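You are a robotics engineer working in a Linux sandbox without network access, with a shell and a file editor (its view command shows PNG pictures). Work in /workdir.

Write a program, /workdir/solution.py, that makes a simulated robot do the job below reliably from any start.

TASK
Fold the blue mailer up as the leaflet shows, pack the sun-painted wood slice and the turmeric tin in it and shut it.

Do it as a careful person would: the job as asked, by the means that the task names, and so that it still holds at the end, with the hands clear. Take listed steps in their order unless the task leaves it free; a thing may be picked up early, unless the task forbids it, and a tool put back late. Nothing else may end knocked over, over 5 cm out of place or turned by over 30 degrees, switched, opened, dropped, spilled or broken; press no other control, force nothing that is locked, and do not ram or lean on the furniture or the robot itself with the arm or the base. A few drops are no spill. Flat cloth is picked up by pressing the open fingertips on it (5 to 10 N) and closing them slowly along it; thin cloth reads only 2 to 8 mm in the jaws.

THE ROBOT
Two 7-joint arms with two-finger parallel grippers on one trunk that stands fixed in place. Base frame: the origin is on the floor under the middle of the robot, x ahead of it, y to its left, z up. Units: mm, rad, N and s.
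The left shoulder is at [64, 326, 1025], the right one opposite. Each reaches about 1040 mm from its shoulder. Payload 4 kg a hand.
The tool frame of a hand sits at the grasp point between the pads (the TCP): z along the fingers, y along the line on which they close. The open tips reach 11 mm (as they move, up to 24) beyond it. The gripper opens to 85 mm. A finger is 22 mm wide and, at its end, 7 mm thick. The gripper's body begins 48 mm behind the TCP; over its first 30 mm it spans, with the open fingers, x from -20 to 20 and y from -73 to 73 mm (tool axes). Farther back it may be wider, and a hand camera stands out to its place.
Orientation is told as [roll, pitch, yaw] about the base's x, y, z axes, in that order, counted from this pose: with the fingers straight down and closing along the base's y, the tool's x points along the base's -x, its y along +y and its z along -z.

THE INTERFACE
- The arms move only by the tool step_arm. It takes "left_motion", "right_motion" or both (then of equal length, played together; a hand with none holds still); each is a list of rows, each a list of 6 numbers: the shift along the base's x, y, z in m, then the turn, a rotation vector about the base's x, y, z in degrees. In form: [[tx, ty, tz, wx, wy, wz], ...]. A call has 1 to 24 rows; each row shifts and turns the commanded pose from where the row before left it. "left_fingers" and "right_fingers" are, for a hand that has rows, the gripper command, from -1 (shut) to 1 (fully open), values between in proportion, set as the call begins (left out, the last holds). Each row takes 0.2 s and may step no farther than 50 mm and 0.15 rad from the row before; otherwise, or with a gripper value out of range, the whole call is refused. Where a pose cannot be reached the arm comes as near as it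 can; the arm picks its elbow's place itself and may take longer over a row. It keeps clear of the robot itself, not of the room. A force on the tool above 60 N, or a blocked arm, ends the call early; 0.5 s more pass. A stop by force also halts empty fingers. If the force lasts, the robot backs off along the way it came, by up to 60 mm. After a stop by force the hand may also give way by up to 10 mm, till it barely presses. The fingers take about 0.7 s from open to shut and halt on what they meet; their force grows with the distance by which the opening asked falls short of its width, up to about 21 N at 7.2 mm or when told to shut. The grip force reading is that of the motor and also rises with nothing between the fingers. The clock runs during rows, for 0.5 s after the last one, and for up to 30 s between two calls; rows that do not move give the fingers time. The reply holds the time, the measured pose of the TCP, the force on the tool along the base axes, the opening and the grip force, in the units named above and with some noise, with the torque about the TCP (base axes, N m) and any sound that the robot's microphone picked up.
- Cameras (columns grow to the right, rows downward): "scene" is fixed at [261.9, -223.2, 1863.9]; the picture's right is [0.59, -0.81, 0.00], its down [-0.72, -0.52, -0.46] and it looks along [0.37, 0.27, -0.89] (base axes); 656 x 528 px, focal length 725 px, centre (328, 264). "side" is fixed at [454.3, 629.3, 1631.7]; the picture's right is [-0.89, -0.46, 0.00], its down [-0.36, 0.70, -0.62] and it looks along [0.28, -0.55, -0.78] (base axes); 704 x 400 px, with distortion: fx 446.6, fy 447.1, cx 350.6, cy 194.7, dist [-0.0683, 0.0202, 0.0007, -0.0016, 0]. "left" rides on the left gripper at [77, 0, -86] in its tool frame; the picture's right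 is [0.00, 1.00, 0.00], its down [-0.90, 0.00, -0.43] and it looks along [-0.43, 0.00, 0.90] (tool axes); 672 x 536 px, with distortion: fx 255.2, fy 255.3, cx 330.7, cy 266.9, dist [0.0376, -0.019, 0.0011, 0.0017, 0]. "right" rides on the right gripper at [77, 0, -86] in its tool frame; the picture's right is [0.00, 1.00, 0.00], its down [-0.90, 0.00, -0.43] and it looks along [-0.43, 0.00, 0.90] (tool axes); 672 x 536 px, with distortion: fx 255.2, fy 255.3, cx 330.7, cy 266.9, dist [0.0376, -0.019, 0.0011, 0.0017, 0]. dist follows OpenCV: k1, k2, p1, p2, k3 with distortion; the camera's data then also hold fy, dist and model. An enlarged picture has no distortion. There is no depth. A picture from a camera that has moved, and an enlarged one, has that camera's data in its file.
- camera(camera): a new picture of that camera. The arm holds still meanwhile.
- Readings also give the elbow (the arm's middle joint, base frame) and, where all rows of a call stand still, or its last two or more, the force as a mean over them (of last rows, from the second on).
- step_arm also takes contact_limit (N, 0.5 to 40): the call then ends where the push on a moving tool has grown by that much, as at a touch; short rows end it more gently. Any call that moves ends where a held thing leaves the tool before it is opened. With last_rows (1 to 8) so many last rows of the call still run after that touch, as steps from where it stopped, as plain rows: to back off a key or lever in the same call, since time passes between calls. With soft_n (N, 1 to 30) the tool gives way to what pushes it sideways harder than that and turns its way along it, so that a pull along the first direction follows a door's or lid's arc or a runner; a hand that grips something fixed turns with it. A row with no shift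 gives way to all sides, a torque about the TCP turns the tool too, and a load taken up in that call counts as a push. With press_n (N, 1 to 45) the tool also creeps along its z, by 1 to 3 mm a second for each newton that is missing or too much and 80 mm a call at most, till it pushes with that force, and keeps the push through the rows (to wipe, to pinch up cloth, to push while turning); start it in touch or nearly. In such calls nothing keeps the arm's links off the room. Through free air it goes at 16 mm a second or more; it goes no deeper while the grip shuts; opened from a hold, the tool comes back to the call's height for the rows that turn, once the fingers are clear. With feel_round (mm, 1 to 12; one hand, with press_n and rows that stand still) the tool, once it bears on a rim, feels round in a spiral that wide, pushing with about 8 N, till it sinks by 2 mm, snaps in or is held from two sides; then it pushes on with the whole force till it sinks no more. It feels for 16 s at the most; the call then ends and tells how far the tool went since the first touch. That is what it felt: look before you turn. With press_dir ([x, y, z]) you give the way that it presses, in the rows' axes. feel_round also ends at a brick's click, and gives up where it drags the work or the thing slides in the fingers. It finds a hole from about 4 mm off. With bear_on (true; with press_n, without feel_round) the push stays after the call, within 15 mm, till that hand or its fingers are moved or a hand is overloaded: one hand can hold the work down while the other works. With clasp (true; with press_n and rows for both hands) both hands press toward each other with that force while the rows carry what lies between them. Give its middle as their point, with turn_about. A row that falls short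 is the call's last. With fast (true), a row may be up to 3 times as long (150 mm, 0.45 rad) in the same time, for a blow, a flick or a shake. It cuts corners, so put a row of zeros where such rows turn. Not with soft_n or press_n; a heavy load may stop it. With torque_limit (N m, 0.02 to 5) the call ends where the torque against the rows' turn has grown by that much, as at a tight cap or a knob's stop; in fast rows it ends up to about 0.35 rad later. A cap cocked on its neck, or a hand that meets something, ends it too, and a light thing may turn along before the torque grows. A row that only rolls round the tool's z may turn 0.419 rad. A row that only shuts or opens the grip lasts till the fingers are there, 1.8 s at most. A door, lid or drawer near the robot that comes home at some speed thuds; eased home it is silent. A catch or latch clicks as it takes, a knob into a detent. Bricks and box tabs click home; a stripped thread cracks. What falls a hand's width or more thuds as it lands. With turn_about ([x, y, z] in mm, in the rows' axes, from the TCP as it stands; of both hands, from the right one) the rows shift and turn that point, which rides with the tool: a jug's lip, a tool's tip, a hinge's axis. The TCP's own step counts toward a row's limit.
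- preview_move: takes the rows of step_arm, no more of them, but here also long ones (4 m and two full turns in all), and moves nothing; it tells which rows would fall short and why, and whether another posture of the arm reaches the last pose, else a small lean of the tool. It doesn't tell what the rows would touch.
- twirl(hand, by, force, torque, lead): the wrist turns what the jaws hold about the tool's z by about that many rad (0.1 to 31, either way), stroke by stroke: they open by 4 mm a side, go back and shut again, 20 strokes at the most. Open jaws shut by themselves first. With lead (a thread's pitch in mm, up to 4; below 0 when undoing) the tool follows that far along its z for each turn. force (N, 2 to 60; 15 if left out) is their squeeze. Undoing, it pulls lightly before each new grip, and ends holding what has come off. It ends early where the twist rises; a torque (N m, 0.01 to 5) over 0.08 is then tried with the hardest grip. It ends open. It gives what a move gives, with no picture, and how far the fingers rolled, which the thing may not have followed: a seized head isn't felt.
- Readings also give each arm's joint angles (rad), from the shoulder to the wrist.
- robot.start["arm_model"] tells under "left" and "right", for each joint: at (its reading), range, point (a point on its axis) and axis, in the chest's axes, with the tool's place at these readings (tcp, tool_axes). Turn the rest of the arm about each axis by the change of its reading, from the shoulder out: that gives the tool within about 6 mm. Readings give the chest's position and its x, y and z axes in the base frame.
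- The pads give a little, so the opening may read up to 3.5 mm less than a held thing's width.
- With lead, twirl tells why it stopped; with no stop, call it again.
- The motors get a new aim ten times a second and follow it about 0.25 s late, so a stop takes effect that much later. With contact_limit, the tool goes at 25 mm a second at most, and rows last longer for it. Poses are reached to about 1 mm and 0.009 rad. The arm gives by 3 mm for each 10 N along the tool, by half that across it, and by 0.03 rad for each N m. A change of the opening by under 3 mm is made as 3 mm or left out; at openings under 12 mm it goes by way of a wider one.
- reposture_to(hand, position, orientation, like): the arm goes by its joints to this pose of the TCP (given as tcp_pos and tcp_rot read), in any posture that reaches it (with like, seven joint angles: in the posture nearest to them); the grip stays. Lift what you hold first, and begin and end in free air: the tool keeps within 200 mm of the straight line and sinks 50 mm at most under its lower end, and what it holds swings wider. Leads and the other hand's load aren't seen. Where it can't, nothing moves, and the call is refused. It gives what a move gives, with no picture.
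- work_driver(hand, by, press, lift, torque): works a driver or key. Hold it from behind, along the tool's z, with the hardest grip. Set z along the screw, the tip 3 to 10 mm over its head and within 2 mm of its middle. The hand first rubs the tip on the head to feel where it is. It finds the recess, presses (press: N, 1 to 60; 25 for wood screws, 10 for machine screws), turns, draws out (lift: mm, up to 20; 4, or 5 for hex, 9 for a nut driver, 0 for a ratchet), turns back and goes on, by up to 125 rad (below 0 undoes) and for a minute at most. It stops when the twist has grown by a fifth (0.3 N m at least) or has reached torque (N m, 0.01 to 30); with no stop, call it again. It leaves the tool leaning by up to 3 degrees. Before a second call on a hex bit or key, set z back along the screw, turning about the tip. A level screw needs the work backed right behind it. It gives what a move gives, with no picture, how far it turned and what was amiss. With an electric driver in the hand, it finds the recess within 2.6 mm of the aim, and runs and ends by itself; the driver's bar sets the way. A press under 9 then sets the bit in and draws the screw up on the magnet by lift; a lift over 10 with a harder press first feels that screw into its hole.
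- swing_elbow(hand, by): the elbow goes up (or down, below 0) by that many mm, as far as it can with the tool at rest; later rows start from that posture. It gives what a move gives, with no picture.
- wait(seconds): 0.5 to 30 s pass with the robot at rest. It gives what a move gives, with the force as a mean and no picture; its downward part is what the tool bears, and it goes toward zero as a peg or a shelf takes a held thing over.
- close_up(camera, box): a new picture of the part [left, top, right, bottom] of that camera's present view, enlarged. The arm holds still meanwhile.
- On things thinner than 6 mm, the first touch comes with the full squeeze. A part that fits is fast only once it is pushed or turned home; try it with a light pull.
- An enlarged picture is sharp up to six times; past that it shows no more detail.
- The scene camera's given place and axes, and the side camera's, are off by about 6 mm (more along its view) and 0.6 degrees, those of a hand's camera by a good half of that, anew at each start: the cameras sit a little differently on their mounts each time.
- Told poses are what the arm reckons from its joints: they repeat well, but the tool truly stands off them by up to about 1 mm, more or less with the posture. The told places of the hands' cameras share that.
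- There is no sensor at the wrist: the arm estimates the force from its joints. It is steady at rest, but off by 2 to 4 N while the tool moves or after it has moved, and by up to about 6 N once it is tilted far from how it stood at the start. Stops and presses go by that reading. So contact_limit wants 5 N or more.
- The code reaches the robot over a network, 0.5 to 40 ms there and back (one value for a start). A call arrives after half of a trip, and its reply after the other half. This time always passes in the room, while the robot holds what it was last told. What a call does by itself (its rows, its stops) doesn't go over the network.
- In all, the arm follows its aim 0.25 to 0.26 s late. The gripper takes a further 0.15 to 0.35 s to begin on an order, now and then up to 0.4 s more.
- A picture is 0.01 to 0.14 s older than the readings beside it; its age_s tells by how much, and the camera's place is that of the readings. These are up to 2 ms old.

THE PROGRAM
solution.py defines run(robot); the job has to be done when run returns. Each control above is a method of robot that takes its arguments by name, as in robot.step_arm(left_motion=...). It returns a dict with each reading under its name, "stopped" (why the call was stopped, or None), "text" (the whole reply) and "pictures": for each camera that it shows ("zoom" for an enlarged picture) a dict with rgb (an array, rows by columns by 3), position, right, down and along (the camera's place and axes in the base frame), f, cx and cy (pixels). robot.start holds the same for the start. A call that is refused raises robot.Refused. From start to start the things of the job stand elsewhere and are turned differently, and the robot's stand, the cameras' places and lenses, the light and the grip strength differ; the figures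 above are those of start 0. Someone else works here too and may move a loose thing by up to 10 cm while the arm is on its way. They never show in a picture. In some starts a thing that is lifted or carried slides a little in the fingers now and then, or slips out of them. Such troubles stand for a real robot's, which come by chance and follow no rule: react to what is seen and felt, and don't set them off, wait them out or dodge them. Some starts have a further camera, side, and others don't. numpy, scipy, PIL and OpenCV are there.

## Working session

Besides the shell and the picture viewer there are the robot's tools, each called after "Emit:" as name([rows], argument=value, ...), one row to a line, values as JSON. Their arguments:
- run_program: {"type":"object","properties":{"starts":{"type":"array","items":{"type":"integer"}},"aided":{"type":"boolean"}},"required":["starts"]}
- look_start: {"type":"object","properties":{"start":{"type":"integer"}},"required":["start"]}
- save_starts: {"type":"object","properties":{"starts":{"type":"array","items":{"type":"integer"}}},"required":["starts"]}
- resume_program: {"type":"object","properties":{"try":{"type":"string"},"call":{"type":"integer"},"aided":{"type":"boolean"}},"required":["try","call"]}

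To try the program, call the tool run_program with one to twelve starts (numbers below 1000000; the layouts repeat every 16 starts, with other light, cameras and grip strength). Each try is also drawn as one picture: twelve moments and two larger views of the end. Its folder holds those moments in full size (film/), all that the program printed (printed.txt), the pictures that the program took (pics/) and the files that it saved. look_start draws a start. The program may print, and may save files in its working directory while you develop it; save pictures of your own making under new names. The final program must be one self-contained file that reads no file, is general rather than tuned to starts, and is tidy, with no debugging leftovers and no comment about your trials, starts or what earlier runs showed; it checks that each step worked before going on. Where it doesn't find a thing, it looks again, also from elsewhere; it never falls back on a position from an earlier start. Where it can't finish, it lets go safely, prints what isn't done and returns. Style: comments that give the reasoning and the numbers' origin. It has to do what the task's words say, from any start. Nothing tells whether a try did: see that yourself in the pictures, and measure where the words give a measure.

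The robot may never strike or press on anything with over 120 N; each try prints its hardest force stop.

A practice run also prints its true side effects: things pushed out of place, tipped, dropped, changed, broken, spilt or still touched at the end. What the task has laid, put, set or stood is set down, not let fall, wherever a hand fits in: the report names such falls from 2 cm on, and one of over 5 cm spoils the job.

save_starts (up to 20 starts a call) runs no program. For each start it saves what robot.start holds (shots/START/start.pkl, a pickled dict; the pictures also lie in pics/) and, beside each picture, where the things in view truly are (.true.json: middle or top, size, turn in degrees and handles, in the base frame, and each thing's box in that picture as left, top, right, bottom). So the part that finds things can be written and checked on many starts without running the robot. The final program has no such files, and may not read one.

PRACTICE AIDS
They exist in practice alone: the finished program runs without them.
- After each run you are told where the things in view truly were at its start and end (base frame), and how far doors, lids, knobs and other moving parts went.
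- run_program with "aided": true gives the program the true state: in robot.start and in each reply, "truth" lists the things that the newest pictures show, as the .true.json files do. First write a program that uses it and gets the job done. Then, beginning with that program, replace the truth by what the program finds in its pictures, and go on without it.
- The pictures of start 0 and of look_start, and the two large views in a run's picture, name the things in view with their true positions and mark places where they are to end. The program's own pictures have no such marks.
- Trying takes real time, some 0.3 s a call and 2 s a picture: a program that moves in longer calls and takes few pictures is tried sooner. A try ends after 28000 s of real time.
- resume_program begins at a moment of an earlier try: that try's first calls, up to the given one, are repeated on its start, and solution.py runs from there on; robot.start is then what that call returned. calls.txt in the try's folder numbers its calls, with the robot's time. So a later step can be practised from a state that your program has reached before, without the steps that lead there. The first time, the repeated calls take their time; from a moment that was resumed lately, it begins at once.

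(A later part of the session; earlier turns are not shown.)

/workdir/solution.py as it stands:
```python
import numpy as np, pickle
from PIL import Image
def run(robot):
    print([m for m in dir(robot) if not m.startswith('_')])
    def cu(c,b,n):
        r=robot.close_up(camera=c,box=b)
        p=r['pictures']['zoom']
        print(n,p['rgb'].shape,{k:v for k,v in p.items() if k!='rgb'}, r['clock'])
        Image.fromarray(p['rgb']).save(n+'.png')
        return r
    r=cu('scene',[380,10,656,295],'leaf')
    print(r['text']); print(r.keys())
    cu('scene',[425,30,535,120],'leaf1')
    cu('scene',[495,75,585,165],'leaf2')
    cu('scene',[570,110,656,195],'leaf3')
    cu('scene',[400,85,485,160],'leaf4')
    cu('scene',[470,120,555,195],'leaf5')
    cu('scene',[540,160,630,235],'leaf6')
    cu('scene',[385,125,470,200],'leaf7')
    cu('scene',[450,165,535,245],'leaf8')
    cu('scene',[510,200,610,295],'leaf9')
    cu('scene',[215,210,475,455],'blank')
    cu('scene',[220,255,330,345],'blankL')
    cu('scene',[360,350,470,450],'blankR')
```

Emit:
run_program(starts=[0], aided=true)

```text
start 0: the program crashed; ended at 0 s after 1 calls; force stops 0; side effects: none; picture: runs/002_start0/film.png
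truly, at the start (base frame, mm): blue mailer middle [622.0, 9.0, 741.0], turned -89.0 degrees; sun-painted wood slice middle [696.0, 347.0, 748.0], turned -61.0 degrees; blue mailer inside top [626.0, 9.0, 743.0], turned -89.0 degrees; turmeric tin middle [814.0, -197.0, 748.0], turned -102.0 degrees; blue mailer left inner wall middle [619.0, 186.0, 741.0], turned to -0.0 degrees (shut 90.0, open 0.0); blue mailer left front ear middle [541.0, 110.0, 741.0], turned to -0.0 degrees (shut 90.0, open 0.0); blue mailer left wall top middle [620.0, 154.0, 741.0], turned to -0.0 degrees (shut 90.0, open 0.0); blue mailer left outer wall middle [620.0, 122.0, 741.0], turned to -0.0 degrees (shut 90.0, open 0.0); blue mailer front wall middle [541.0, 7.0, 741.0], turned to 0.0 degrees (shut 90.0, open 0.0); blue mailer left back ear middle [700.0, 112.0, 741.0], turned to 0.0 degrees (shut 90.0, open 0.0)
truly, at the end (base frame, mm): blue mailer middle [622.0, 9.0, 741.0], turned -89.0 degrees; sun-painted wood slice middle [696.0, 347.0, 748.0], turned -61.0 degrees; blue mailer inside top [626.0, 9.0, 743.0], turned -89.0 degrees; turmeric tin middle [814.0, -197.0, 748.0], turned -102.0 degrees; blue mailer left inner wall middle [619.0, 186.0, 741.0], turned to -0.0 degrees (shut 90.0, open 0.0); blue mailer left front ear middle [541.0, 110.0, 741.0], turned to -0.0 degrees (shut 90.0, open 0.0); blue mailer left wall top middle [620.0, 154.0, 741.0], turned to -0.0 degrees (shut 90.0, open 0.0); blue mailer left outer wall middle [620.0, 122.0, 741.0], turned to -0.0 degrees (shut 90.0, open 0.0); blue mailer front wall middle [541.0, 7.0, 741.0], turned to 0.0 degrees (shut 90.0, open 0.0); blue mailer left back ear middle [700.0, 112.0, 741.0], turned to 0.0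 degrees (shut 90.0, open 0.0)
truly, parts that move: blue mailer left inner wall turns from 90 (shut) to 0 (open) degrees: -0 at the start, -0 to -0 on the way, -0 at the end; blue mailer left front ear turns from 90 (shut) to 0 (open) degrees: -0 at the start, -0 to -0 on the way, -0 at the end; blue mailer left wall top turns from 90 (shut) to 0 (open) degrees: -0 at the start, -0 to -0 on the way, -0 at the end; blue mailer left outer wall turns from 90 (shut) to 0 (open) degrees: -0 at the start, -0 to -0 on the way, -0 at the end; blue mailer front wall turns from 90 (shut) to 0 (open) degrees: 0 at the start, 0 to 0 on the way, 0 at the end; blue mailer left back ear turns from 90 (shut) to 0 (open) degrees: 0 at the start, 0 to 0 on the way, 0 at the end
['Refused', 'start']
Traceback (most recent call last):
  File "solution.py", line 11, in run
    r=cu('scene',[380,10,656,295],'leaf')
  File "solution.py", line 8, in cu
    print(n,p['rgb'].shape,{k:v for k,v in p.items() if k!='rgb'}, r['clock'])
                                                                   ~^^^^^^^^^
KeyError: 'clock'
```

```bash
cd /workdir && sed -i "s/, r\['clock'\])/)/" solution.py && ls -R runs/002_start0
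```

```text
runs/002_start0:
calls.txt
film
film.png
pics
printed.txt
solution.py

runs/002_start0/film:
00_0s.png
01_0s.png
02_0s.png
03_0s.png
04_0s.png
05_0s.png
06_0s.png
07_0s.png
08_0s.png
09_0s.png
10_0s.png
11_0s.png

runs/002_start0/pics:
000_left.json
000_left.png
000_right.json
000_right.png
000_scene.json
000_scene.png
000_side.json
000_side.png
001_zoom.json
001_zoom.png
```

Emit:
run_program(starts=[0], aided=true)

```text
start 0: the program ran to its end; ended at 3 s after 13 calls; force stops 0; side effects: none; picture: runs/003_start0/film.png
truly, at the start (base frame, mm): blue mailer middle [622.0, 9.0, 741.0], turned -89.0 degrees; sun-painted wood slice middle [696.0, 347.0, 748.0], turned -61.0 degrees; blue mailer inside top [626.0, 9.0, 743.0], turned -89.0 degrees; turmeric tin middle [814.0, -197.0, 748.0], turned -102.0 degrees; blue mailer left inner wall middle [619.0, 186.0, 741.0], turned to -0.0 degrees (shut 90.0, open 0.0); blue mailer left front ear middle [541.0, 110.0, 741.0], turned to -0.0 degrees (shut 90.0, open 0.0); blue mailer left wall top middle [620.0, 154.0, 741.0], turned to -0.0 degrees (shut 90.0, open 0.0); blue mailer left outer wall middle [620.0, 122.0, 741.0], turned to -0.0 degrees (shut 90.0, open 0.0); blue mailer front wall middle [541.0, 7.0, 741.0], turned to 0.0 degrees (shut 90.0, open 0.0); blue mailer left back ear middle [700.0, 112.0, 741.0], turned to 0.0 degrees (shut 90.0, open 0.0)
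truly, at the end (base frame, mm): blue mailer middle [622.0, 9.0, 741.0], turned -89.0 degrees; sun-painted wood slice middle [696.0, 347.0, 748.0], turned -61.0 degrees; blue mailer inside top [626.0, 9.0, 743.0], turned -89.0 degrees; turmeric tin middle [814.0, -197.0, 748.0], turned -102.0 degrees; blue mailer left inner wall middle [619.0, 186.0, 741.0], turned to -0.0 degrees (shut 90.0, open 0.0); blue mailer left front ear middle [541.0, 110.0, 741.0], turned to -0.0 degrees (shut 90.0, open 0.0); blue mailer left wall top middle [620.0, 154.0, 741.0], turned to -0.0 degrees (shut 90.0, open 0.0); blue mailer left outer wall middle [620.0, 122.0, 741.0], turned to -0.0 degrees (shut 90.0, open 0.0); blue mailer front wall middle [541.0, 7.0, 741.0], turned to 0.0 degrees (shut 90.0, open 0.0); blue mailer left back ear middle [700.0, 112.0, 741.0], turned to 0.0 degrees (shut 90.0, open 0.0)
truly, parts that move: blue mailer left inner wall turns from 90 (shut) to 0 (open) degrees: -0 at the start, -0 to -0 on the way, -0 at the end; blue mailer left front ear turns from 90 (shut) to 0 (open) degrees: -0 at the start, -0 to -0 on the way, -0 at the end; blue mailer left wall top turns from 90 (shut) to 0 (open) degrees: -0 at the start, -0 to -0 on the way, -0 at the end; blue mailer left outer wall turns from 90 (shut) to 0 (open) degrees: -0 at the start, -0 to -0 on the way, -0 at the end; blue mailer front wall turns from 90 (shut) to 0 (open) degrees: 0 at the start, 0 to 0 on the way, 0 at the end; blue mailer left back ear turns from 90 (shut) to 0 (open) degrees: 0 at the start, 0 to 0 on the way, 0 at the end
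, 'right': array([ 0.5895, -0.8077,  0.    ]), 'down': array([-0.7182, -0.5242, -0.4575]), 'along': array([ 0.3695,  0.2697, -0.8892]), 'f': 4505.6, 'cx': -1381.5, 'cy': 956.6, 'age_s': 0.102}
leaf4 (528, 656, 3) {'position': array([ 261.9, -223.2, 1863.9]), 'right': array([ 0.5895, -0.8077,  0.    ]), 'down': array([-0.7182, -0.5242, -0.4575]), 'along': array([ 0.3695,  0.2697, -0.8892]), 'f': 5106.4, 'cx': -478.1, 'cy': 1260.2, 'age_s': 0.066}
leaf5 (528, 656, 3) {'position': array([ 261.9, -223.2, 1863.9]), 'right': array([ 0.5895, -0.8077,  0.    ]), 'down': array([-0.7182, -0.5242, -0.4575]), 'along': array([ 0.3695,  0.2697, -0.8892]), 'f': 5106.4, 'cx': -970.9, 'cy': 1013.8, 'age_s': 0.106}
leaf6 (528, 656, 3) {'position': array([ 261.9, -223.2, 1863.9]), 'right': array([ 0.5895, -0.8077,  0.    ]), 'down': array([-0.7182, -0.5242, -0.4575]), 'along': array([ 0.3695,  0.2697, -0.8892]), 'f': 5106.4, 'cx': -1481.3, 'cy': 732.2, 'age_s': 0.059}
leaf7 (528, 656, 3) {'position': array([ 261.9, -223.2, 1863.9]), 'right': array([ 0.5895, -0.8077,  0.    ]), 'down': array([-0.7182, -0.5242, -0.4575]), 'along': array([ 0.3695,  0.2697, -0.8892]), 'f': 5106.4, 'cx': -372.5, 'cy': 978.6, 'age_s': 0.089}
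leaf8 (528, 656, 3) {'position': array([ 261.9, -223.2, 1863.9]), 'right': array([ 0.5895, -0.8077,  0.    ]), 'down': array([-0.7182, -0.5242, -0.4575]), 'along': array([ 0.3695,  0.2697, -0.8892]), 'f': 4787.2, 'cx': -757.7, 'cy': 653.4, 'age_s': 0.052}
leaf9 (528, 656, 3) {'position': array([ 261.9, -223.2, 1863.9]), 'right': array([ 0.5895, -0.8077,  0.    ]), 'down': array([-0.7182, -0.5242, -0.4575]), 'along': array([ 0.3695,  0.2697, -0.8892]), 'f': 4031.3, 'cx': -961.4, 'cy': 355.7, 'age_s': 0.092}
blank (528, 656, 3) {'position': array([ 261.9, -223.2, 1863.9]), 'right': array([ 0.5895, -0.8077,  0.    ]), 'down': array([-0.7182, -0.5242, -0.4575]), 'along': array([ 0.3695,  0.2697, -0.8892]), 'f': 1563.2, 'cx': 291.4, 'cy': 116.4, 'age_s': 0.092}
blankL (528, 656, 3) {'position': array([ 261.9, -223.2, 1863.9]), 'right': array([ 0.5895, -0.8077,  0.    ]), 'down': array([-0.7182, -0.5242, -0.4575]), 'along': array([ 0.3695,  0.2697, -0.8892]), 'f': 4255.3, 'cx': 638.9, 'cy': 52.8, 'age_s': 0.056}
blankR (528, 656, 3) {'position': array([ 261.9, -223.2, 1863.9]), 'right': array([ 0.5895, -0.8077,  0.    ]), 'down': array([-0.7182, -0.5242, -0.4575]), 'along': array([ 0.3695,  0.2697, -0.8892]), 'f': 3829.8, 'cx': -131.4, 'cy': -454.1, 'age_s': 0.096}
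```

```bash
cd /workdir && head -c 1500 runs/003_start0/printed.txt; ls runs/003_start0; cd runs/003_start0; python3 -c "
from PIL import Image
W=Image.new('RGB',(3*656,3*528))
for k in range(9):
    W.paste(Image.open(f'leaf{k+1}.png'),(k%3*656,k//3*528))
W.save('/workdir/pics/leaf.png')
W=Image.new('RGB',(3*656,528))
for k,n in enumerate(['blank','blankL','blankR']):
    W.paste(Image.open(n+'.png'),(k%3*656,k//3*528))
W.save('/workdir/pics/blank.png')
"
```

```text
['Refused', 'start']
leaf (528, 656, 3) {'position': array([ 261.9, -223.2, 1863.9]), 'right': array([ 0.5895, -0.8077,  0.    ]), 'down': array([-0.7182, -0.5242, -0.4575]), 'along': array([ 0.3695,  0.2697, -0.8892]), 'f': 1343.8, 'cx': 48.3, 'cy': 470.6, 'age_s': 0.052}
1.85 times; it has an f, cx and cy of its own
dict_keys(['stopped', 'text', '1.85 times; it has an f, cx and cy of its own', 'truth', 'pictures'])
leaf1 (528, 656, 3) {'position': array([ 261.9, -223.2, 1863.9]), 'right': array([ 0.5895, -0.8077,  0.    ]), 'down': array([-0.7182, -0.5242, -0.4575]), 'along': array([ 0.3695,  0.2697, -0.8892]), 'f': 4255.3, 'cx': -563.7, 'cy': 1372.8, 'age_s': 0.052}
leaf2 (528, 656, 3) {'position': array([ 261.9, -223.2, 1863.9]), 'right': array([ 0.5895, -0.8077,  0.    ]), 'down': array([-0.7182, -0.5242, -0.4575]), 'along': array([ 0.3695,  0.2697, -0.8892]), 'f': 4255.3, 'cx': -915.7, 'cy': 1108.8, 'age_s': 0.072}
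leaf3 (528, 656, 3) {'position': array([ 261.9, -223.2, 1863.9]), 'right': array([ 0.5895, -0.8077,  0.    ]), 'down': array([-0.7182, -0.5242, -0.4575]), 'along': array([ 0.3695,  0.2697, -0.8892]), 'f': 4505.6, 'cx': -1381.5, 'cy': 956.6, 'age_s': 0.102}
leaf4 (528, 656, 3) {'position': array([ 261.9, -223.2, 1863.9]), 'right': array([ 0.5895, -0.8077,  0.    ]), 'down': array([-0.7182, -0.5242, -0.4575]), 'along': array([ 0.3695,  0.2697, -0.8892]), 'f': 5106.4, 'cx': -478.1, 'cy': 1260.2, 'age_s': 0.066}
leaf5 (528, 656, 3) {'position': array([ 261.9, -22blank.png
blankL.png
blankR.png
calls.txt
film
film.png
leaf.png
leaf1.png
leaf2.png
leaf3.png
leaf4.png
leaf5.png
leaf6.png
leaf7.png
leaf8.png
leaf9.png
pics
printed.txt
solution.py
```

View /workdir/pics/leaf.png

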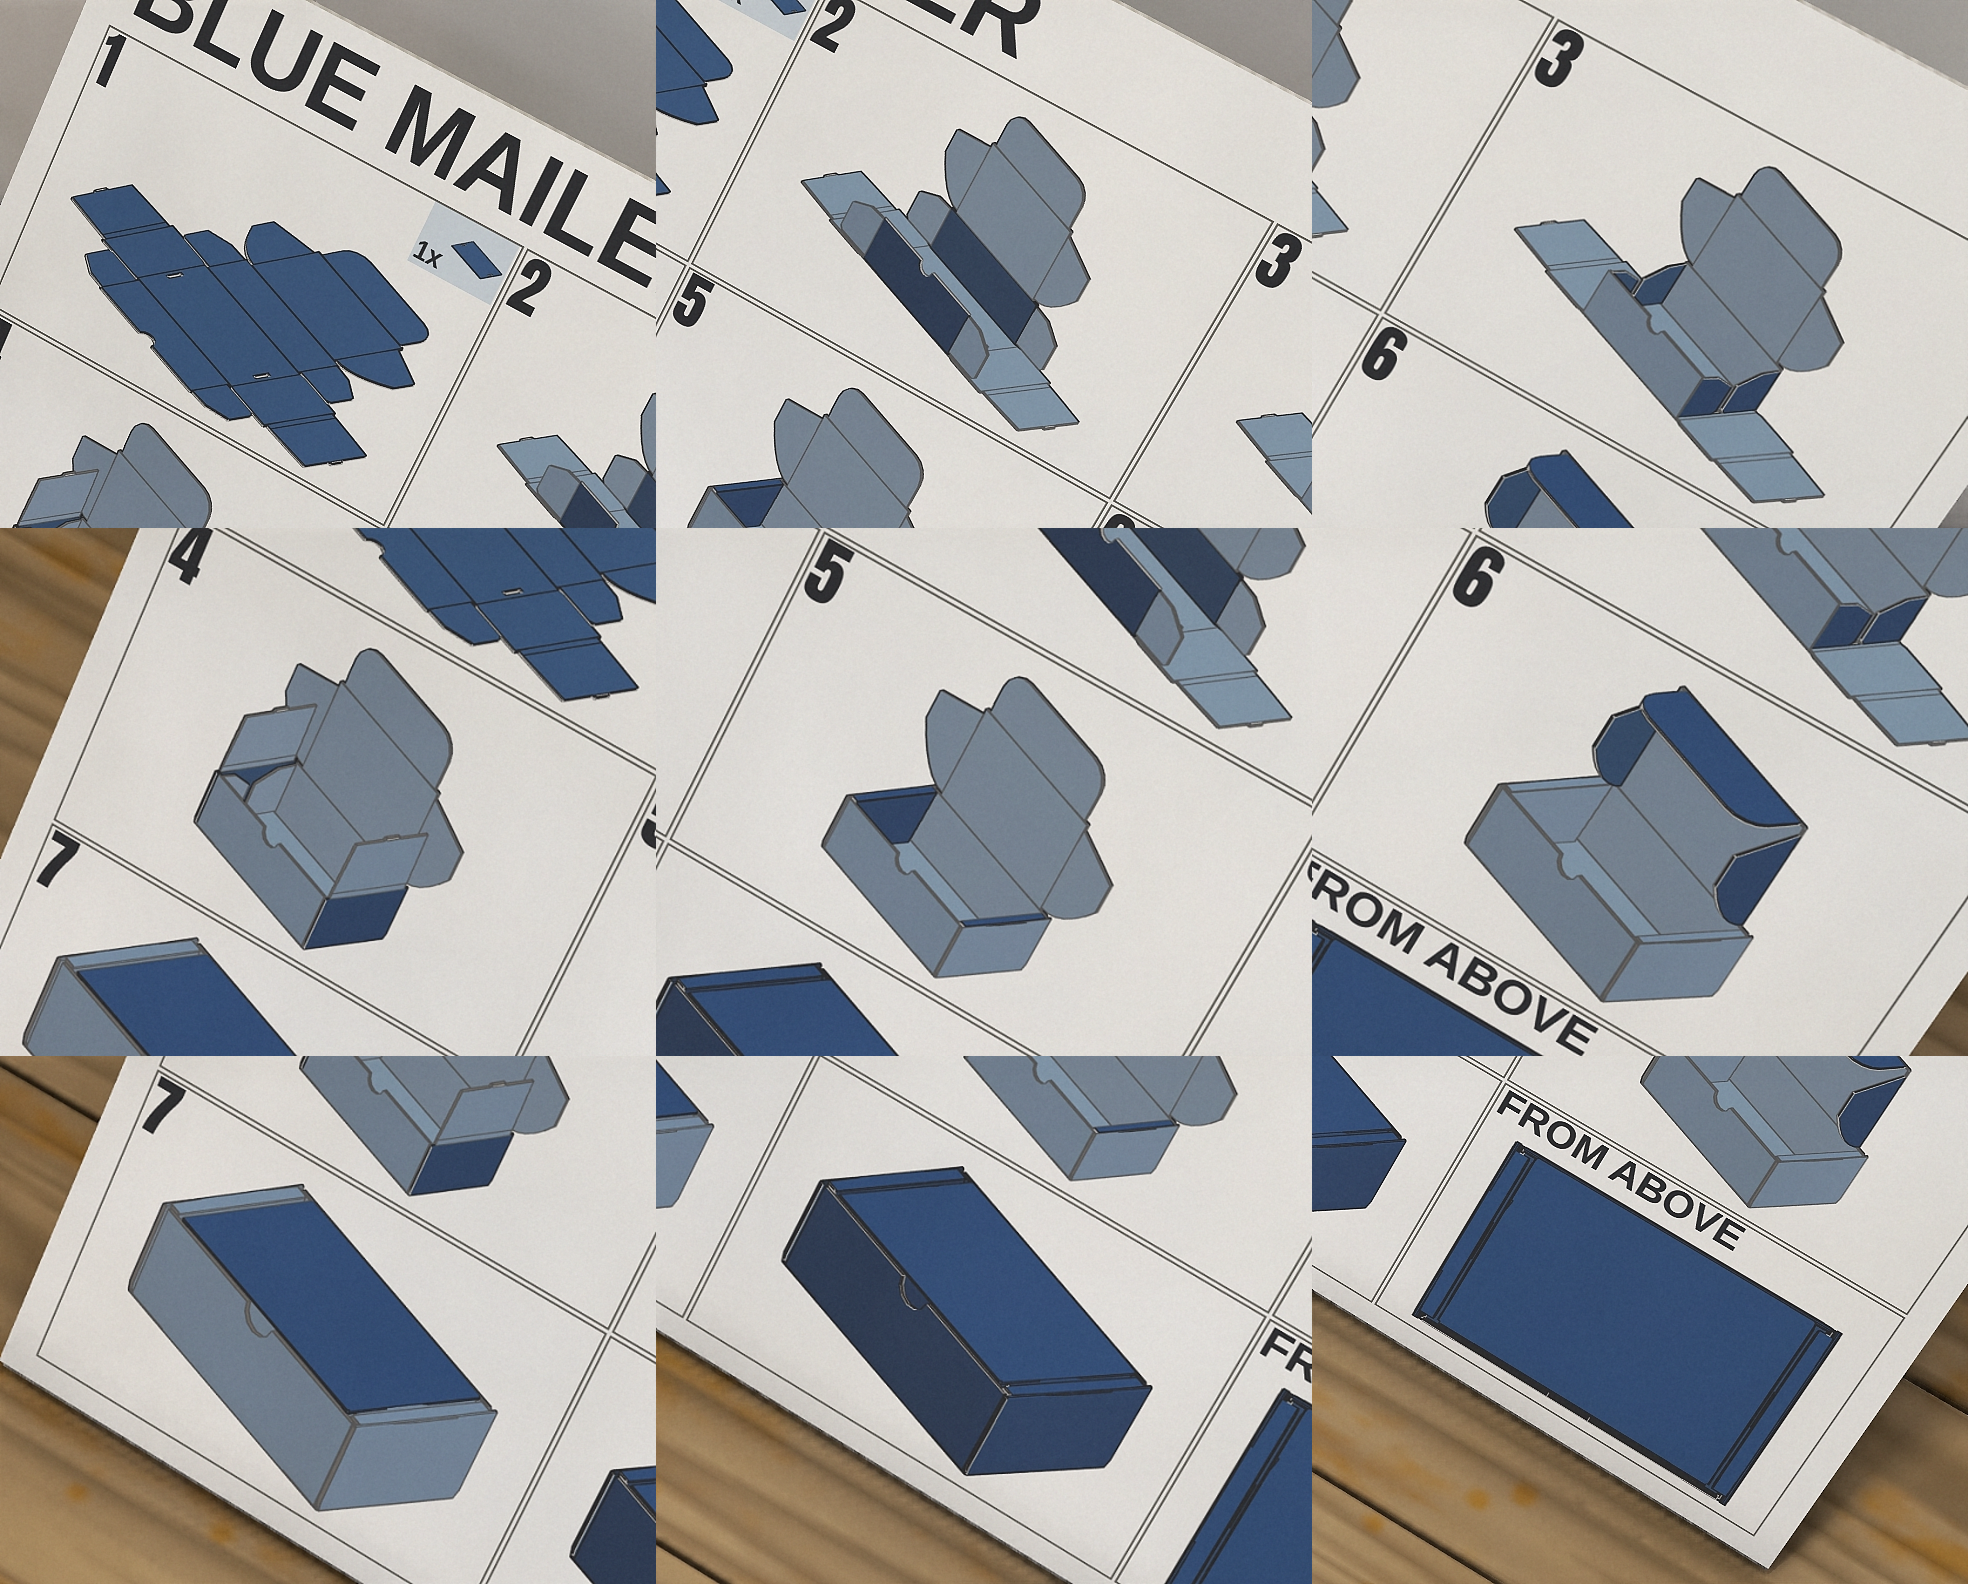

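View /workdir/pics/blank.png

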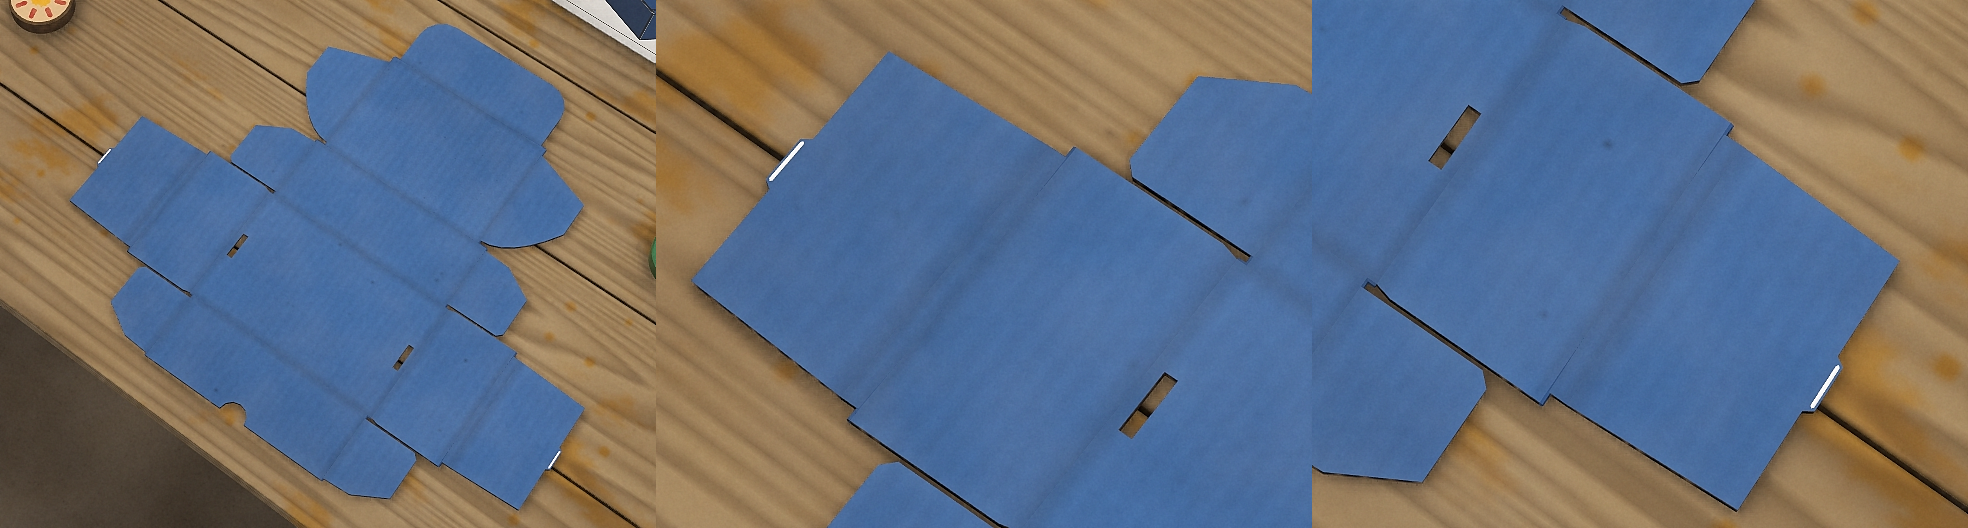

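```bash
mkdir -p /workdir/dev && cd /workdir && cat > dev/lib0.py <<'E'
import numpy as np, pickle, json
from PIL import Image
from scipy.spatial.transform import Rotation as Rot
R0=np.diag([-1.,1.,-1.])
def rpy(r): return Rot.from_euler('xyz',r).as_matrix()@R0
def rx(a): return Rot.from_euler('x',a,degrees=True).as_matrix()
def ry(a): return Rot.from_euler('y',a,degrees=True).as_matrix()
def rz(a): return Rot.from_euler('z',a,degrees=True).as_matrix()
V=lambda *a: np.array(a,float)
class Bot:
    def __init__(s,robot):
        s.r=robot; s.last=robot.start; s.n=0
        s.cmd={h:s.meas(h) for h in('left','right')}
    def meas(s,h): return np.array(s.last[h+'_tcp_pos'],float), rpy(s.last[h+'_tcp_rot'])
    def F(s,h): return np.array(s.last[h+'_contact_force'])
    def go(s,grip={},step=40,turn=0.13,hold=0,kw={},**paths):
        n=max(len(p) for p in paths.values())
        rows={h:[] for h in paths}
        for i in range(n):
            d={}
            for h,p in paths.items():
                q,R=p[min(i,len(p)-1)]; c,C=s.cmd[h]
                d[h]=(np.array(q)-c,Rot.from_matrix(R@C.T).as_rotvec()); s.cmd[h]=(np.array(q,float),R)
            k=max(1,max(int(np.ceil(max(np.linalg.norm(a)/step,np.linalg.norm(b)/turn))) for a,b in d.values()))
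            for h,(a,b) in d.items(): rows[h]+=[[*map(float,a/k/1000),*map(float,np.degrees(b)/k)]]*k
        for h in rows: rows[h]+=[[0.]*6]*hold
        N=len(next(iter(rows.values())))
        for i in range(0,N,24):
            a={h+'_motion':rows[h][i:i+24] for h in rows}
            a.update({h+'_fingers':g for h,g in grip.items()})
            s.last=s.r.step_arm(**a,**kw); s.n+=1
            if s.last['stopped']:
                print('STOP',s.last['stopped'])
                for h in paths: s.cmd[h]=s.meas(h)
                break
        return s.last
    def pic(s,c,name=None,box=None):
        r=s.r.close_up(camera=c,box=box) if box is not None else s.r.camera(camera=c); s.n+=1
        p=r['pictures']['zoom' if box is not None else c]
        if name:
            Image.fromarray(p['rgb']).save(name+'.png'); pickle.dump(p,open(name+'.pkl','wb'))
        s.truth=r.get('truth')
        return p
E
cat > dev/e1.py <<'E'
def run(robot):
    b=Bot(robot)
    r=b.go(left=[(V(640,10,1000),ry(-10)@R0)])
    print(r['text']); print(r.keys(), list(r.get('pictures',{})))
    b.pic('left','h1'); print([t['name'] for t in b.truth])
    r=b.go(left=[(V(760,10,950),ry(25)@R0)])
    print(r['text'])
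    b.pic('left','h2'); print([t['name'] for t in b.truth])
    b.pic('left','h2a',[170,0,500,260]); print([t['name'] for t in b.truth])
    b.pic('scene','s1',[330,215,470,330]); print([t['name'] for t in b.truth])
    b.pic('scene','s2',[360,350,470,450]); print([t['name'] for t in b.truth])
    b.go(left=[(V(620,100,850),R0)],grip={'left':-1})
    print(b.last['text'])
    b.pic('left','h3')
    b.pic('side','g1',[280,120,480,320])
    b.pic('scene','g2',[180,130,420,370])
E
cat dev/lib0.py dev/e1.py > solution.py
```

```text
(no output)
```

Emit:
run_program(starts=[0], aided=true)

```text
start 0: the program ran to its end; ended at 7 s after 11 calls; force stops 0; side effects: none; picture: runs/004_start0/film.png
truly, at the start (base frame, mm): blue mailer middle [622.0, 9.0, 741.0], turned -89.0 degrees; sun-painted wood slice middle [696.0, 347.0, 748.0], turned -61.0 degrees; blue mailer inside top [626.0, 9.0, 743.0], turned -89.0 degrees; turmeric tin middle [814.0, -197.0, 748.0], turned -102.0 degrees; blue mailer left inner wall middle [619.0, 186.0, 741.0], turned to -0.0 degrees (shut 90.0, open 0.0); blue mailer left front ear middle [541.0, 110.0, 741.0], turned to -0.0 degrees (shut 90.0, open 0.0); blue mailer left wall top middle [620.0, 154.0, 741.0], turned to -0.0 degrees (shut 90.0, open 0.0); blue mailer left outer wall middle [620.0, 122.0, 741.0], turned to -0.0 degrees (shut 90.0, open 0.0); blue mailer front wall middle [541.0, 7.0, 741.0], turned to 0.0 degrees (shut 90.0, open 0.0); blue mailer left back ear middle [700.0, 112.0, 741.0], turned to 0.0 degrees (shut 90.0, open 0.0)
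truly, at the end (base frame, mm): blue mailer middle [622.0, 9.0, 741.0], turned -89.0 degrees; sun-painted wood slice middle [696.0, 347.0, 748.0], turned -61.0 degrees; blue mailer inside top [626.0, 9.0, 743.0], turned -89.0 degrees; turmeric tin middle [814.0, -197.0, 748.0], turned -102.0 degrees; blue mailer left front ear middle [541.0, 110.0, 741.0], turned to -0.0 degrees (shut 90.0, open 0.0); blue mailer left wall top middle [620.0, 154.0, 741.0], turned to -0.0 degrees (shut 90.0, open 0.0); blue mailer left inner wall middle [619.0, 186.0, 741.0], turned to -0.0 degrees (shut 90.0, open 0.0); blue mailer left outer wall middle [620.0, 122.0, 741.0], turned to -0.0 degrees (shut 90.0, open 0.0); blue mailer front wall middle [541.0, 7.0, 741.0], turned to 0.0 degrees (shut 90.0, open 0.0); blue mailer left back ear middle [700.0, 112.0, 741.0], turned to 0.0 degrees (shut 90.0, open 0.0); blue mailer right front ear middle [544.0, -95.0, 741.0], turned to -0.0 degrees (shut 90.0, open 0.0); blue mailer back wall middle [703.0, 10.0, 741.0], turned to -0.0 degrees (shut 90.0, open 0.0); blue mailer right outer wall middle [624.0, -104.0, 741.0], turned to -0.0 degrees (shut 90.0, open 0.0); blue mailer left lid wing middle [781.0, 104.0, 741.0], turned to 0.0 degrees (shut 90.0, open 0.0); blue mailer right wall top middle [624.0, -137.0, 741.0], turned to -0.0 degrees (shut 90.0, open 0.0); blue mailer right back ear middle [703.0, -93.0, 741.0], turned to 0.0 degrees (shut 90.0, open 0.0)
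truly, parts that move: blue mailer left inner wall turns from 90 (shut) to 0 (open) degrees: -0 at the start, -0 to -0 on the way, -0 at the end; blue mailer left front ear turns from 90 (shut) to 0 (open) degrees: -0 at the start, -0 to -0 on the way, -0 at the end; blue mailer left wall top turns from 90 (shut) to 0 (open) degrees: -0 at the start, -0 to -0 on the way, -0 at the end; blue mailer left outer wall turns from 90 (shut) to 0 (open) degrees: -0 at the start, -0 to -0 on the way, -0 at the end; blue mailer front wall turns from 90 (shut) to 0 (open) degrees: 0 at the start, 0 to 0 on the way, 0 at the end; blue mailer left back ear turns from 90 (shut) to 0 (open) degrees: 0 at the start, 0 to 0 on the way, 0 at the end; blue mailer back wall turns from 90 (shut) to 0 (open) degrees: -0 at the start, -0 to -0 on the way, -0 at the end; blue mailer right front ear turns from 90 (shut) to 0 (open) degrees: -0 at the start, -0 to -0 on the way, -0 at the end
0, 0.0], [0.0, 1.0, 0.0], [0.0, 0.0, 1.0]]
['blue mailer', 'sun-painted wood slice', 'blue mailer inside', 'turmeric tin', 'blue mailer left outer wall', 'blue mailer left front ear', 'blue mailer left wall top', 'blue mailer front wall', 'blue mailer left back ear', 'blue mailer left inner wall', 'blue mailer back wall', 'blue mailer right front ear', 'blue mailer right outer wall', 'blue mailer left lid wing', 'blue mailer lid', 'blue mailer right back ear']
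['blue mailer', 'sun-painted wood slice', 'blue mailer inside', 'turmeric tin', 'blue mailer left outer wall', 'blue mailer left front ear', 'blue mailer left wall top', 'blue mailer front wall', 'blue mailer left back ear', 'blue mailer left inner wall', 'blue mailer back wall', 'blue mailer right front ear', 'blue mailer right outer wall', 'blue mailer left lid wing', 'blue mailer lid', 'blue mailer right back ear']
['blue mailer', 'sun-painted wood slice', 'blue mailer inside', 'turmeric tin', 'blue mailer left outer wall', 'blue mailer left front ear', 'blue mailer left wall top', 'blue mailer front wall', 'blue mailer left back ear', 'blue mailer left inner wall', 'blue mailer back wall', 'blue mailer right front ear', 'blue mailer right outer wall', 'blue mailer left lid wing', 'blue mailer lid', 'blue mailer right back ear']
['blue mailer', 'sun-painted wood slice', 'blue mailer inside', 'turmeric tin', 'blue mailer left outer wall', 'blue mailer left front ear', 'blue mailer left wall top', 'blue mailer front wall', 'blue mailer left back ear', 'blue mailer left inner wall', 'blue mailer back wall', 'blue mailer right front ear', 'blue mailer right outer wall', 'blue mailer left lid wing', 'blue mailer lid', 'blue mailer right back ear']
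clock: 6.1
left_tcp_pos: [459.5, 168.0, 919.8]
left_tcp_rot: [-0.009, -0.571, 0.007]
left_contact_force: [-0.4, -0.1, -0.1]
left_moment: [-0.1, -0.01, 0.0]
left_grip_width: 0.0
left_grip_force: 17.1
left_joint angles: [2.698, -0.764, 1.6, 2.307, 1.546, 1.185, 1.183]
left_elbow: [324.0, 441.9, 1333.1]
right_tcp_pos: [325.2, -556.7, 1064.1]
right_tcp_rot: [0.0, 0.0, 0.002]
right_contact_force: [-0.6, 0.0, -1.0]
right_moment: [0.0, -0.13, 0.17]
right_grip_width: 85.3
right_grip_force: 0.0
right_joint angles: [-0.56, 0.096, 0.169, 1.7, -0.017, 1.346, -2.409]
right_elbow: [92.0, -357.0, 1443.0]
left joints allow a turn about the tool's z of: [1.745, -4.189]
chest position: [-0.0, -0.0, 1024.8]
chest axes: [[1.0, 0.0001, 0.0], [-0.0001, 1.0, 0.0], [0.0, 0.0, 1.0]]
```

```bash
cd /workdir && cat runs/004_start0/printed.txt | grep -v "^\['blue\|right_\|chest" | cut -c1-600; cat runs/004_start0/calls.txt | cut -c1-200; ls runs/004_start0/pics
```

```text
clock: 2.3
left_tcp_pos: [598.9, 75.8, 1019.7]
left_tcp_rot: [-0.005, -0.134, 0.0]
left_contact_force: [1.1, 1.0, 1.0]
left_moment: [-0.19, 0.31, 0.0]
left_grip_width: 85.3
left_grip_force: 0.1
left_joint angles: [3.06, -1.028, 1.569, 1.101, 1.196, 1.738, 2.086]
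left_elbow: [417.0, 347.3, 1246.9]
left hand out of reach, approached as far as the arm can: row 7 (row 7: joint 1 at its end (1 is at the shoulder); short by 7.0 mm and 0.0 rad)
left joints allow a turn about the tool's z of: [0.873, -5.061]
clock: 3.3
left_tcp_pos: [600.2, 77.0, 1019.2]
left_tcp_rot: [-0.005, -0.134, 0.009]
left_contact_force: [1.0, 1.3, 0.1]
left_moment: [-0.25, 0.2, -0.06]
left_grip_width: 85.3
left_grip_force: 0.1
left_joint angles: [3.06, -1.028, 1.573, 1.1, 1.196, 1.737, 2.08]
left_elbow: [417.0, 348.1, 1247.1]
left hand out of reach, approached as far as the arm can: row 1 (row 1: joint 1 at its end (1 is at the shoulder); short by 25.0 mm and 0.122 rad)
left joints allow a turn about the tool's z of: [0.873, -5.061]
clock: 6.1
left_tcp_pos: [459.5, 168.0, 919.8]
left_tcp_rot: [-0.009, -0.571, 0.007]
left_contact_force: [-0.4, -0.1, -0.1]
left_moment: [-0.1, -0.01, 0.0]
left_grip_width: 0.0
left_grip_force: 17.1
left_joint angles: [2.698, -0.764, 1.6, 2.307, 1.546, 1.185, 1.183]
left_elbow: [324.0, 441.9, 1333.1]
left joints allow a turn about the tool's z of: [1.745, -4.189]
1 2.3 s step_arm
2 2.3 s camera
3 3.3 s step_arm
4 3.3 s camera
5 3.6 s close_up
6 3.9 s close_up
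7 4.2 s close_up
8 6.1 s step_arm
9 6.2 s camera
10 6.4 s close_up
11 6.6 s close_up
000_left.json
000_left.png
000_right.json
000_right.png
000_scene.json
000_scene.png
000_side.json
000_side.png
002_left.json
002_left.png
004_left.json
004_left.png
005_zoom.json
005_zoom.png
006_zoom.json
006_zoom.png
007_zoom.json
007_zoom.png
010_left.json
010_left.png
011_zoom.json
011_zoom.png
012_zoom.json
012_zoom.png
```

```bash
cd /workdir && cat > dev/kin.py <<'E'
import numpy as np, pickle
from scipy.spatial.transform import Rotation as Rot
class Arm:
    def __init__(s,m,chest):
        s.q0=np.array(m['at']); s.lim=np.array(m['range']); s.P=np.array(m['point'])+chest
        s.A=np.array(m['axis']); s.A/=np.linalg.norm(s.A,axis=1)[:,None]
        s.p=np.array(m['tcp'])+chest; s.R=np.array(m['tool_axes']).T
    def fk(s,q):
        R=np.eye(3); t=np.zeros(3); P=[];A=[]
        for i in range(7):
            p=R@s.P[i]+t; a=R@s.A[i]; P.append(p);A.append(a)
            Q=Rot.from_rotvec(a*(q[i]-s.q0[i])).as_matrix()
            R=Q@R; t=Q@(t-p)+p
        return R@s.p+t,R@s.R,np.array(P),np.array(A)
E
python3 - <<'E'
import sys; sys.path.insert(0,'dev')
from kin import *
np.set_printoptions(precision=2,suppress=True,linewidth=150)
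for k in range(16):
    st=pickle.load(open(f'shots/{k}/start.pkl','rb'))
    print(k,st['left_joint angles'],st['right_joint angles'])
for k in (0,5):
  st=pickle.load(open(f'shots/{k}/start.pkl','rb'))
  for h in('left','right'):
    a=Arm(st['arm_model'][h],np.array(st['chest position']))
    p,R,P,A=a.fk(np.zeros(7)); print(h,p,R.ravel());print(np.c_[P,A])
E
```

```text
0 [2.363, -0.77, 1.384, 1.511, 0.768, 1.742, 2.251] [-0.56, 0.096, 0.169, 1.7, -0.017, 1.346, -2.409]
1 [-0.62, 0.447, 0.141, 1.517, -0.066, 1.183, -2.367] [-0.661, 0.557, -1.353, 1.454, 0.543, 1.555, 2.48]
2 [-0.532, 0.518, -1.108, 1.546, 0.471, 1.37, 2.522] [-0.583, 0.414, 0.164, 1.421, -0.068, 1.311, -2.389]
3 [-0.78, 0.415, 0.023, 1.421, -0.009, 1.304, -2.339] [-0.368, 0.579, -0.988, 1.562, 0.499, 1.272, 2.449]
4 [-0.405, 0.7, -1.225, 1.496, 0.661, 1.408, 2.292] [-0.19, 0.513, -0.81, 1.372, 0.368, 1.41, 2.531]
5 [-0.665, 0.41, 0.182, 1.422, -0.075, 1.316, -2.292] [-0.627, 0.443, 0.175, 1.517, -0.08, 1.189, -2.327]
6 [-0.23, 0.562, -0.949, 1.325, 0.449, 1.473, 2.459] [-0.173, 0.529, -0.808, 1.372, 0.379, 1.398, 2.513]
7 [0.028, 0.541, -0.559, 1.384, 0.288, 1.297, 2.543] [-0.429, 0.576, -1.082, 1.522, 0.515, 1.353, 2.442]
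8 [-0.332, 0.571, -0.799, 1.381, 0.407, 1.36, 2.67] [-0.625, 0.424, 0.265, 1.464, -0.113, 1.269, -2.239]
9 [-0.182, 0.468, -0.649, 1.538, 0.293, 1.236, 2.627] [-0.653, 0.431, 0.171, 1.477, -0.075, 1.239, -2.307]
10 [-0.168, 0.476, -0.696, 1.442, 0.305, 1.333, 2.597] [-0.044, 0.574, -0.712, 1.354, 0.37, 1.346, 2.475]
11 [-0.094, 0.382, -0.476, 1.459, 0.176, 1.34, 2.749] [-0.466, 0.557, -1.189, 1.379, 0.513, 1.538, 2.461]
12 [-0.583, 0.091, 0.145, 1.681, -0.014, 1.37, -2.412] [-0.564, 0.611, -1.311, 1.471, 0.588, 1.504, 2.405]
13 [-0.517, 0.702, -1.157, 1.463, 0.646, 1.391, 2.477] [-0.162, 0.311, -0.773, 1.545, 0.218, 1.375, 2.512]
14 [-0.105, 0.531, -0.695, 1.424, 0.342, 1.311, 2.531] [-0.459, 0.555, -1.117, 1.478, 0.501, 1.417, 2.466]
15 [-0.143, 0.468, -0.679, 1.391, 0.291, 1.386, 2.606] [-0.571, 0.567, -1.286, 1.431, 0.543, 1.538, 2.457]
left [  59.88  328.64 2069.42] [-1.  0. -0. -0. -1.  0. -0.  0.  1.]
[[  60.    330.    896.4     0.      0.     -1.  ]
 [  59.96  335.37 1024.8     0.      1.      0.  ]
 [  59.99  341.76 1235.18   -0.     -0.      1.  ]
 [  59.95  335.42 1445.56    0.      1.      0.  ]
 [  59.96  328.97 1654.      0.     -0.      1.  ]
 [  59.95  328.84 1759.92    0.      1.     -0.  ]
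 [  59.88  328.63 1927.42   -0.      0.      1.  ]]
right [  59.96 -328.7  2069.37] [-1. -0. -0.  0. -1.  0. -0.  0.  1.]
[[  60.   -330.    896.4     0.      0.      1.  ]
 [  59.99 -335.44 1024.8    -0.      1.      0.  ]
 [  60.01 -341.73 1235.18    0.     -0.     -1.  ]
 [  60.01 -335.33 1445.56    0.      1.     -0.  ]
 [  60.08 -328.98 1653.91   -0.     -0.     -1.  ]
 [  60.07 -328.8  1759.87    0.      1.     -0.  ]
 [  59.99 -328.65 1927.27    0.     -0.     -1.  ]]
left [  59.93  328.88 2069.38] [-1. -0. -0.  0. -1.  0. -0.  0.  1.]
[[  60.1   330.1   896.3     0.      0.     -1.  ]
 [  60.09  335.44 1024.7     0.      1.      0.  ]
 [  60.03  341.84 1235.1    -0.      0.      1.  ]
 [  60.04  335.45 1445.48    0.      1.     -0.  ]
 [  60.02  329.14 1653.94   -0.      0.      1.  ]
 [  60.    328.89 1759.88    0.      1.     -0.  ]
 [  59.97  328.83 1927.38   -0.      0.      1.  ]]
right [  60.16 -328.61 2069.27] [-1. -0.  0.  0. -1.  0.  0.  0.  1.]
[[  60.1  -329.9   896.3     0.      0.      1.  ]
 [  60.09 -335.34 1024.7     0.      1.      0.  ]
 [  60.15 -341.66 1235.15   -0.      0.     -1.  ]
 [  60.14 -335.28 1445.43    0.      1.     -0.  ]
 [  60.11 -328.85 1653.88   -0.     -0.     -1.  ]
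 [  60.11 -328.71 1759.77    0.      1.     -0.  ]
 [  60.1  -328.55 1927.27   -0.     -0.     -1.  ]]
```

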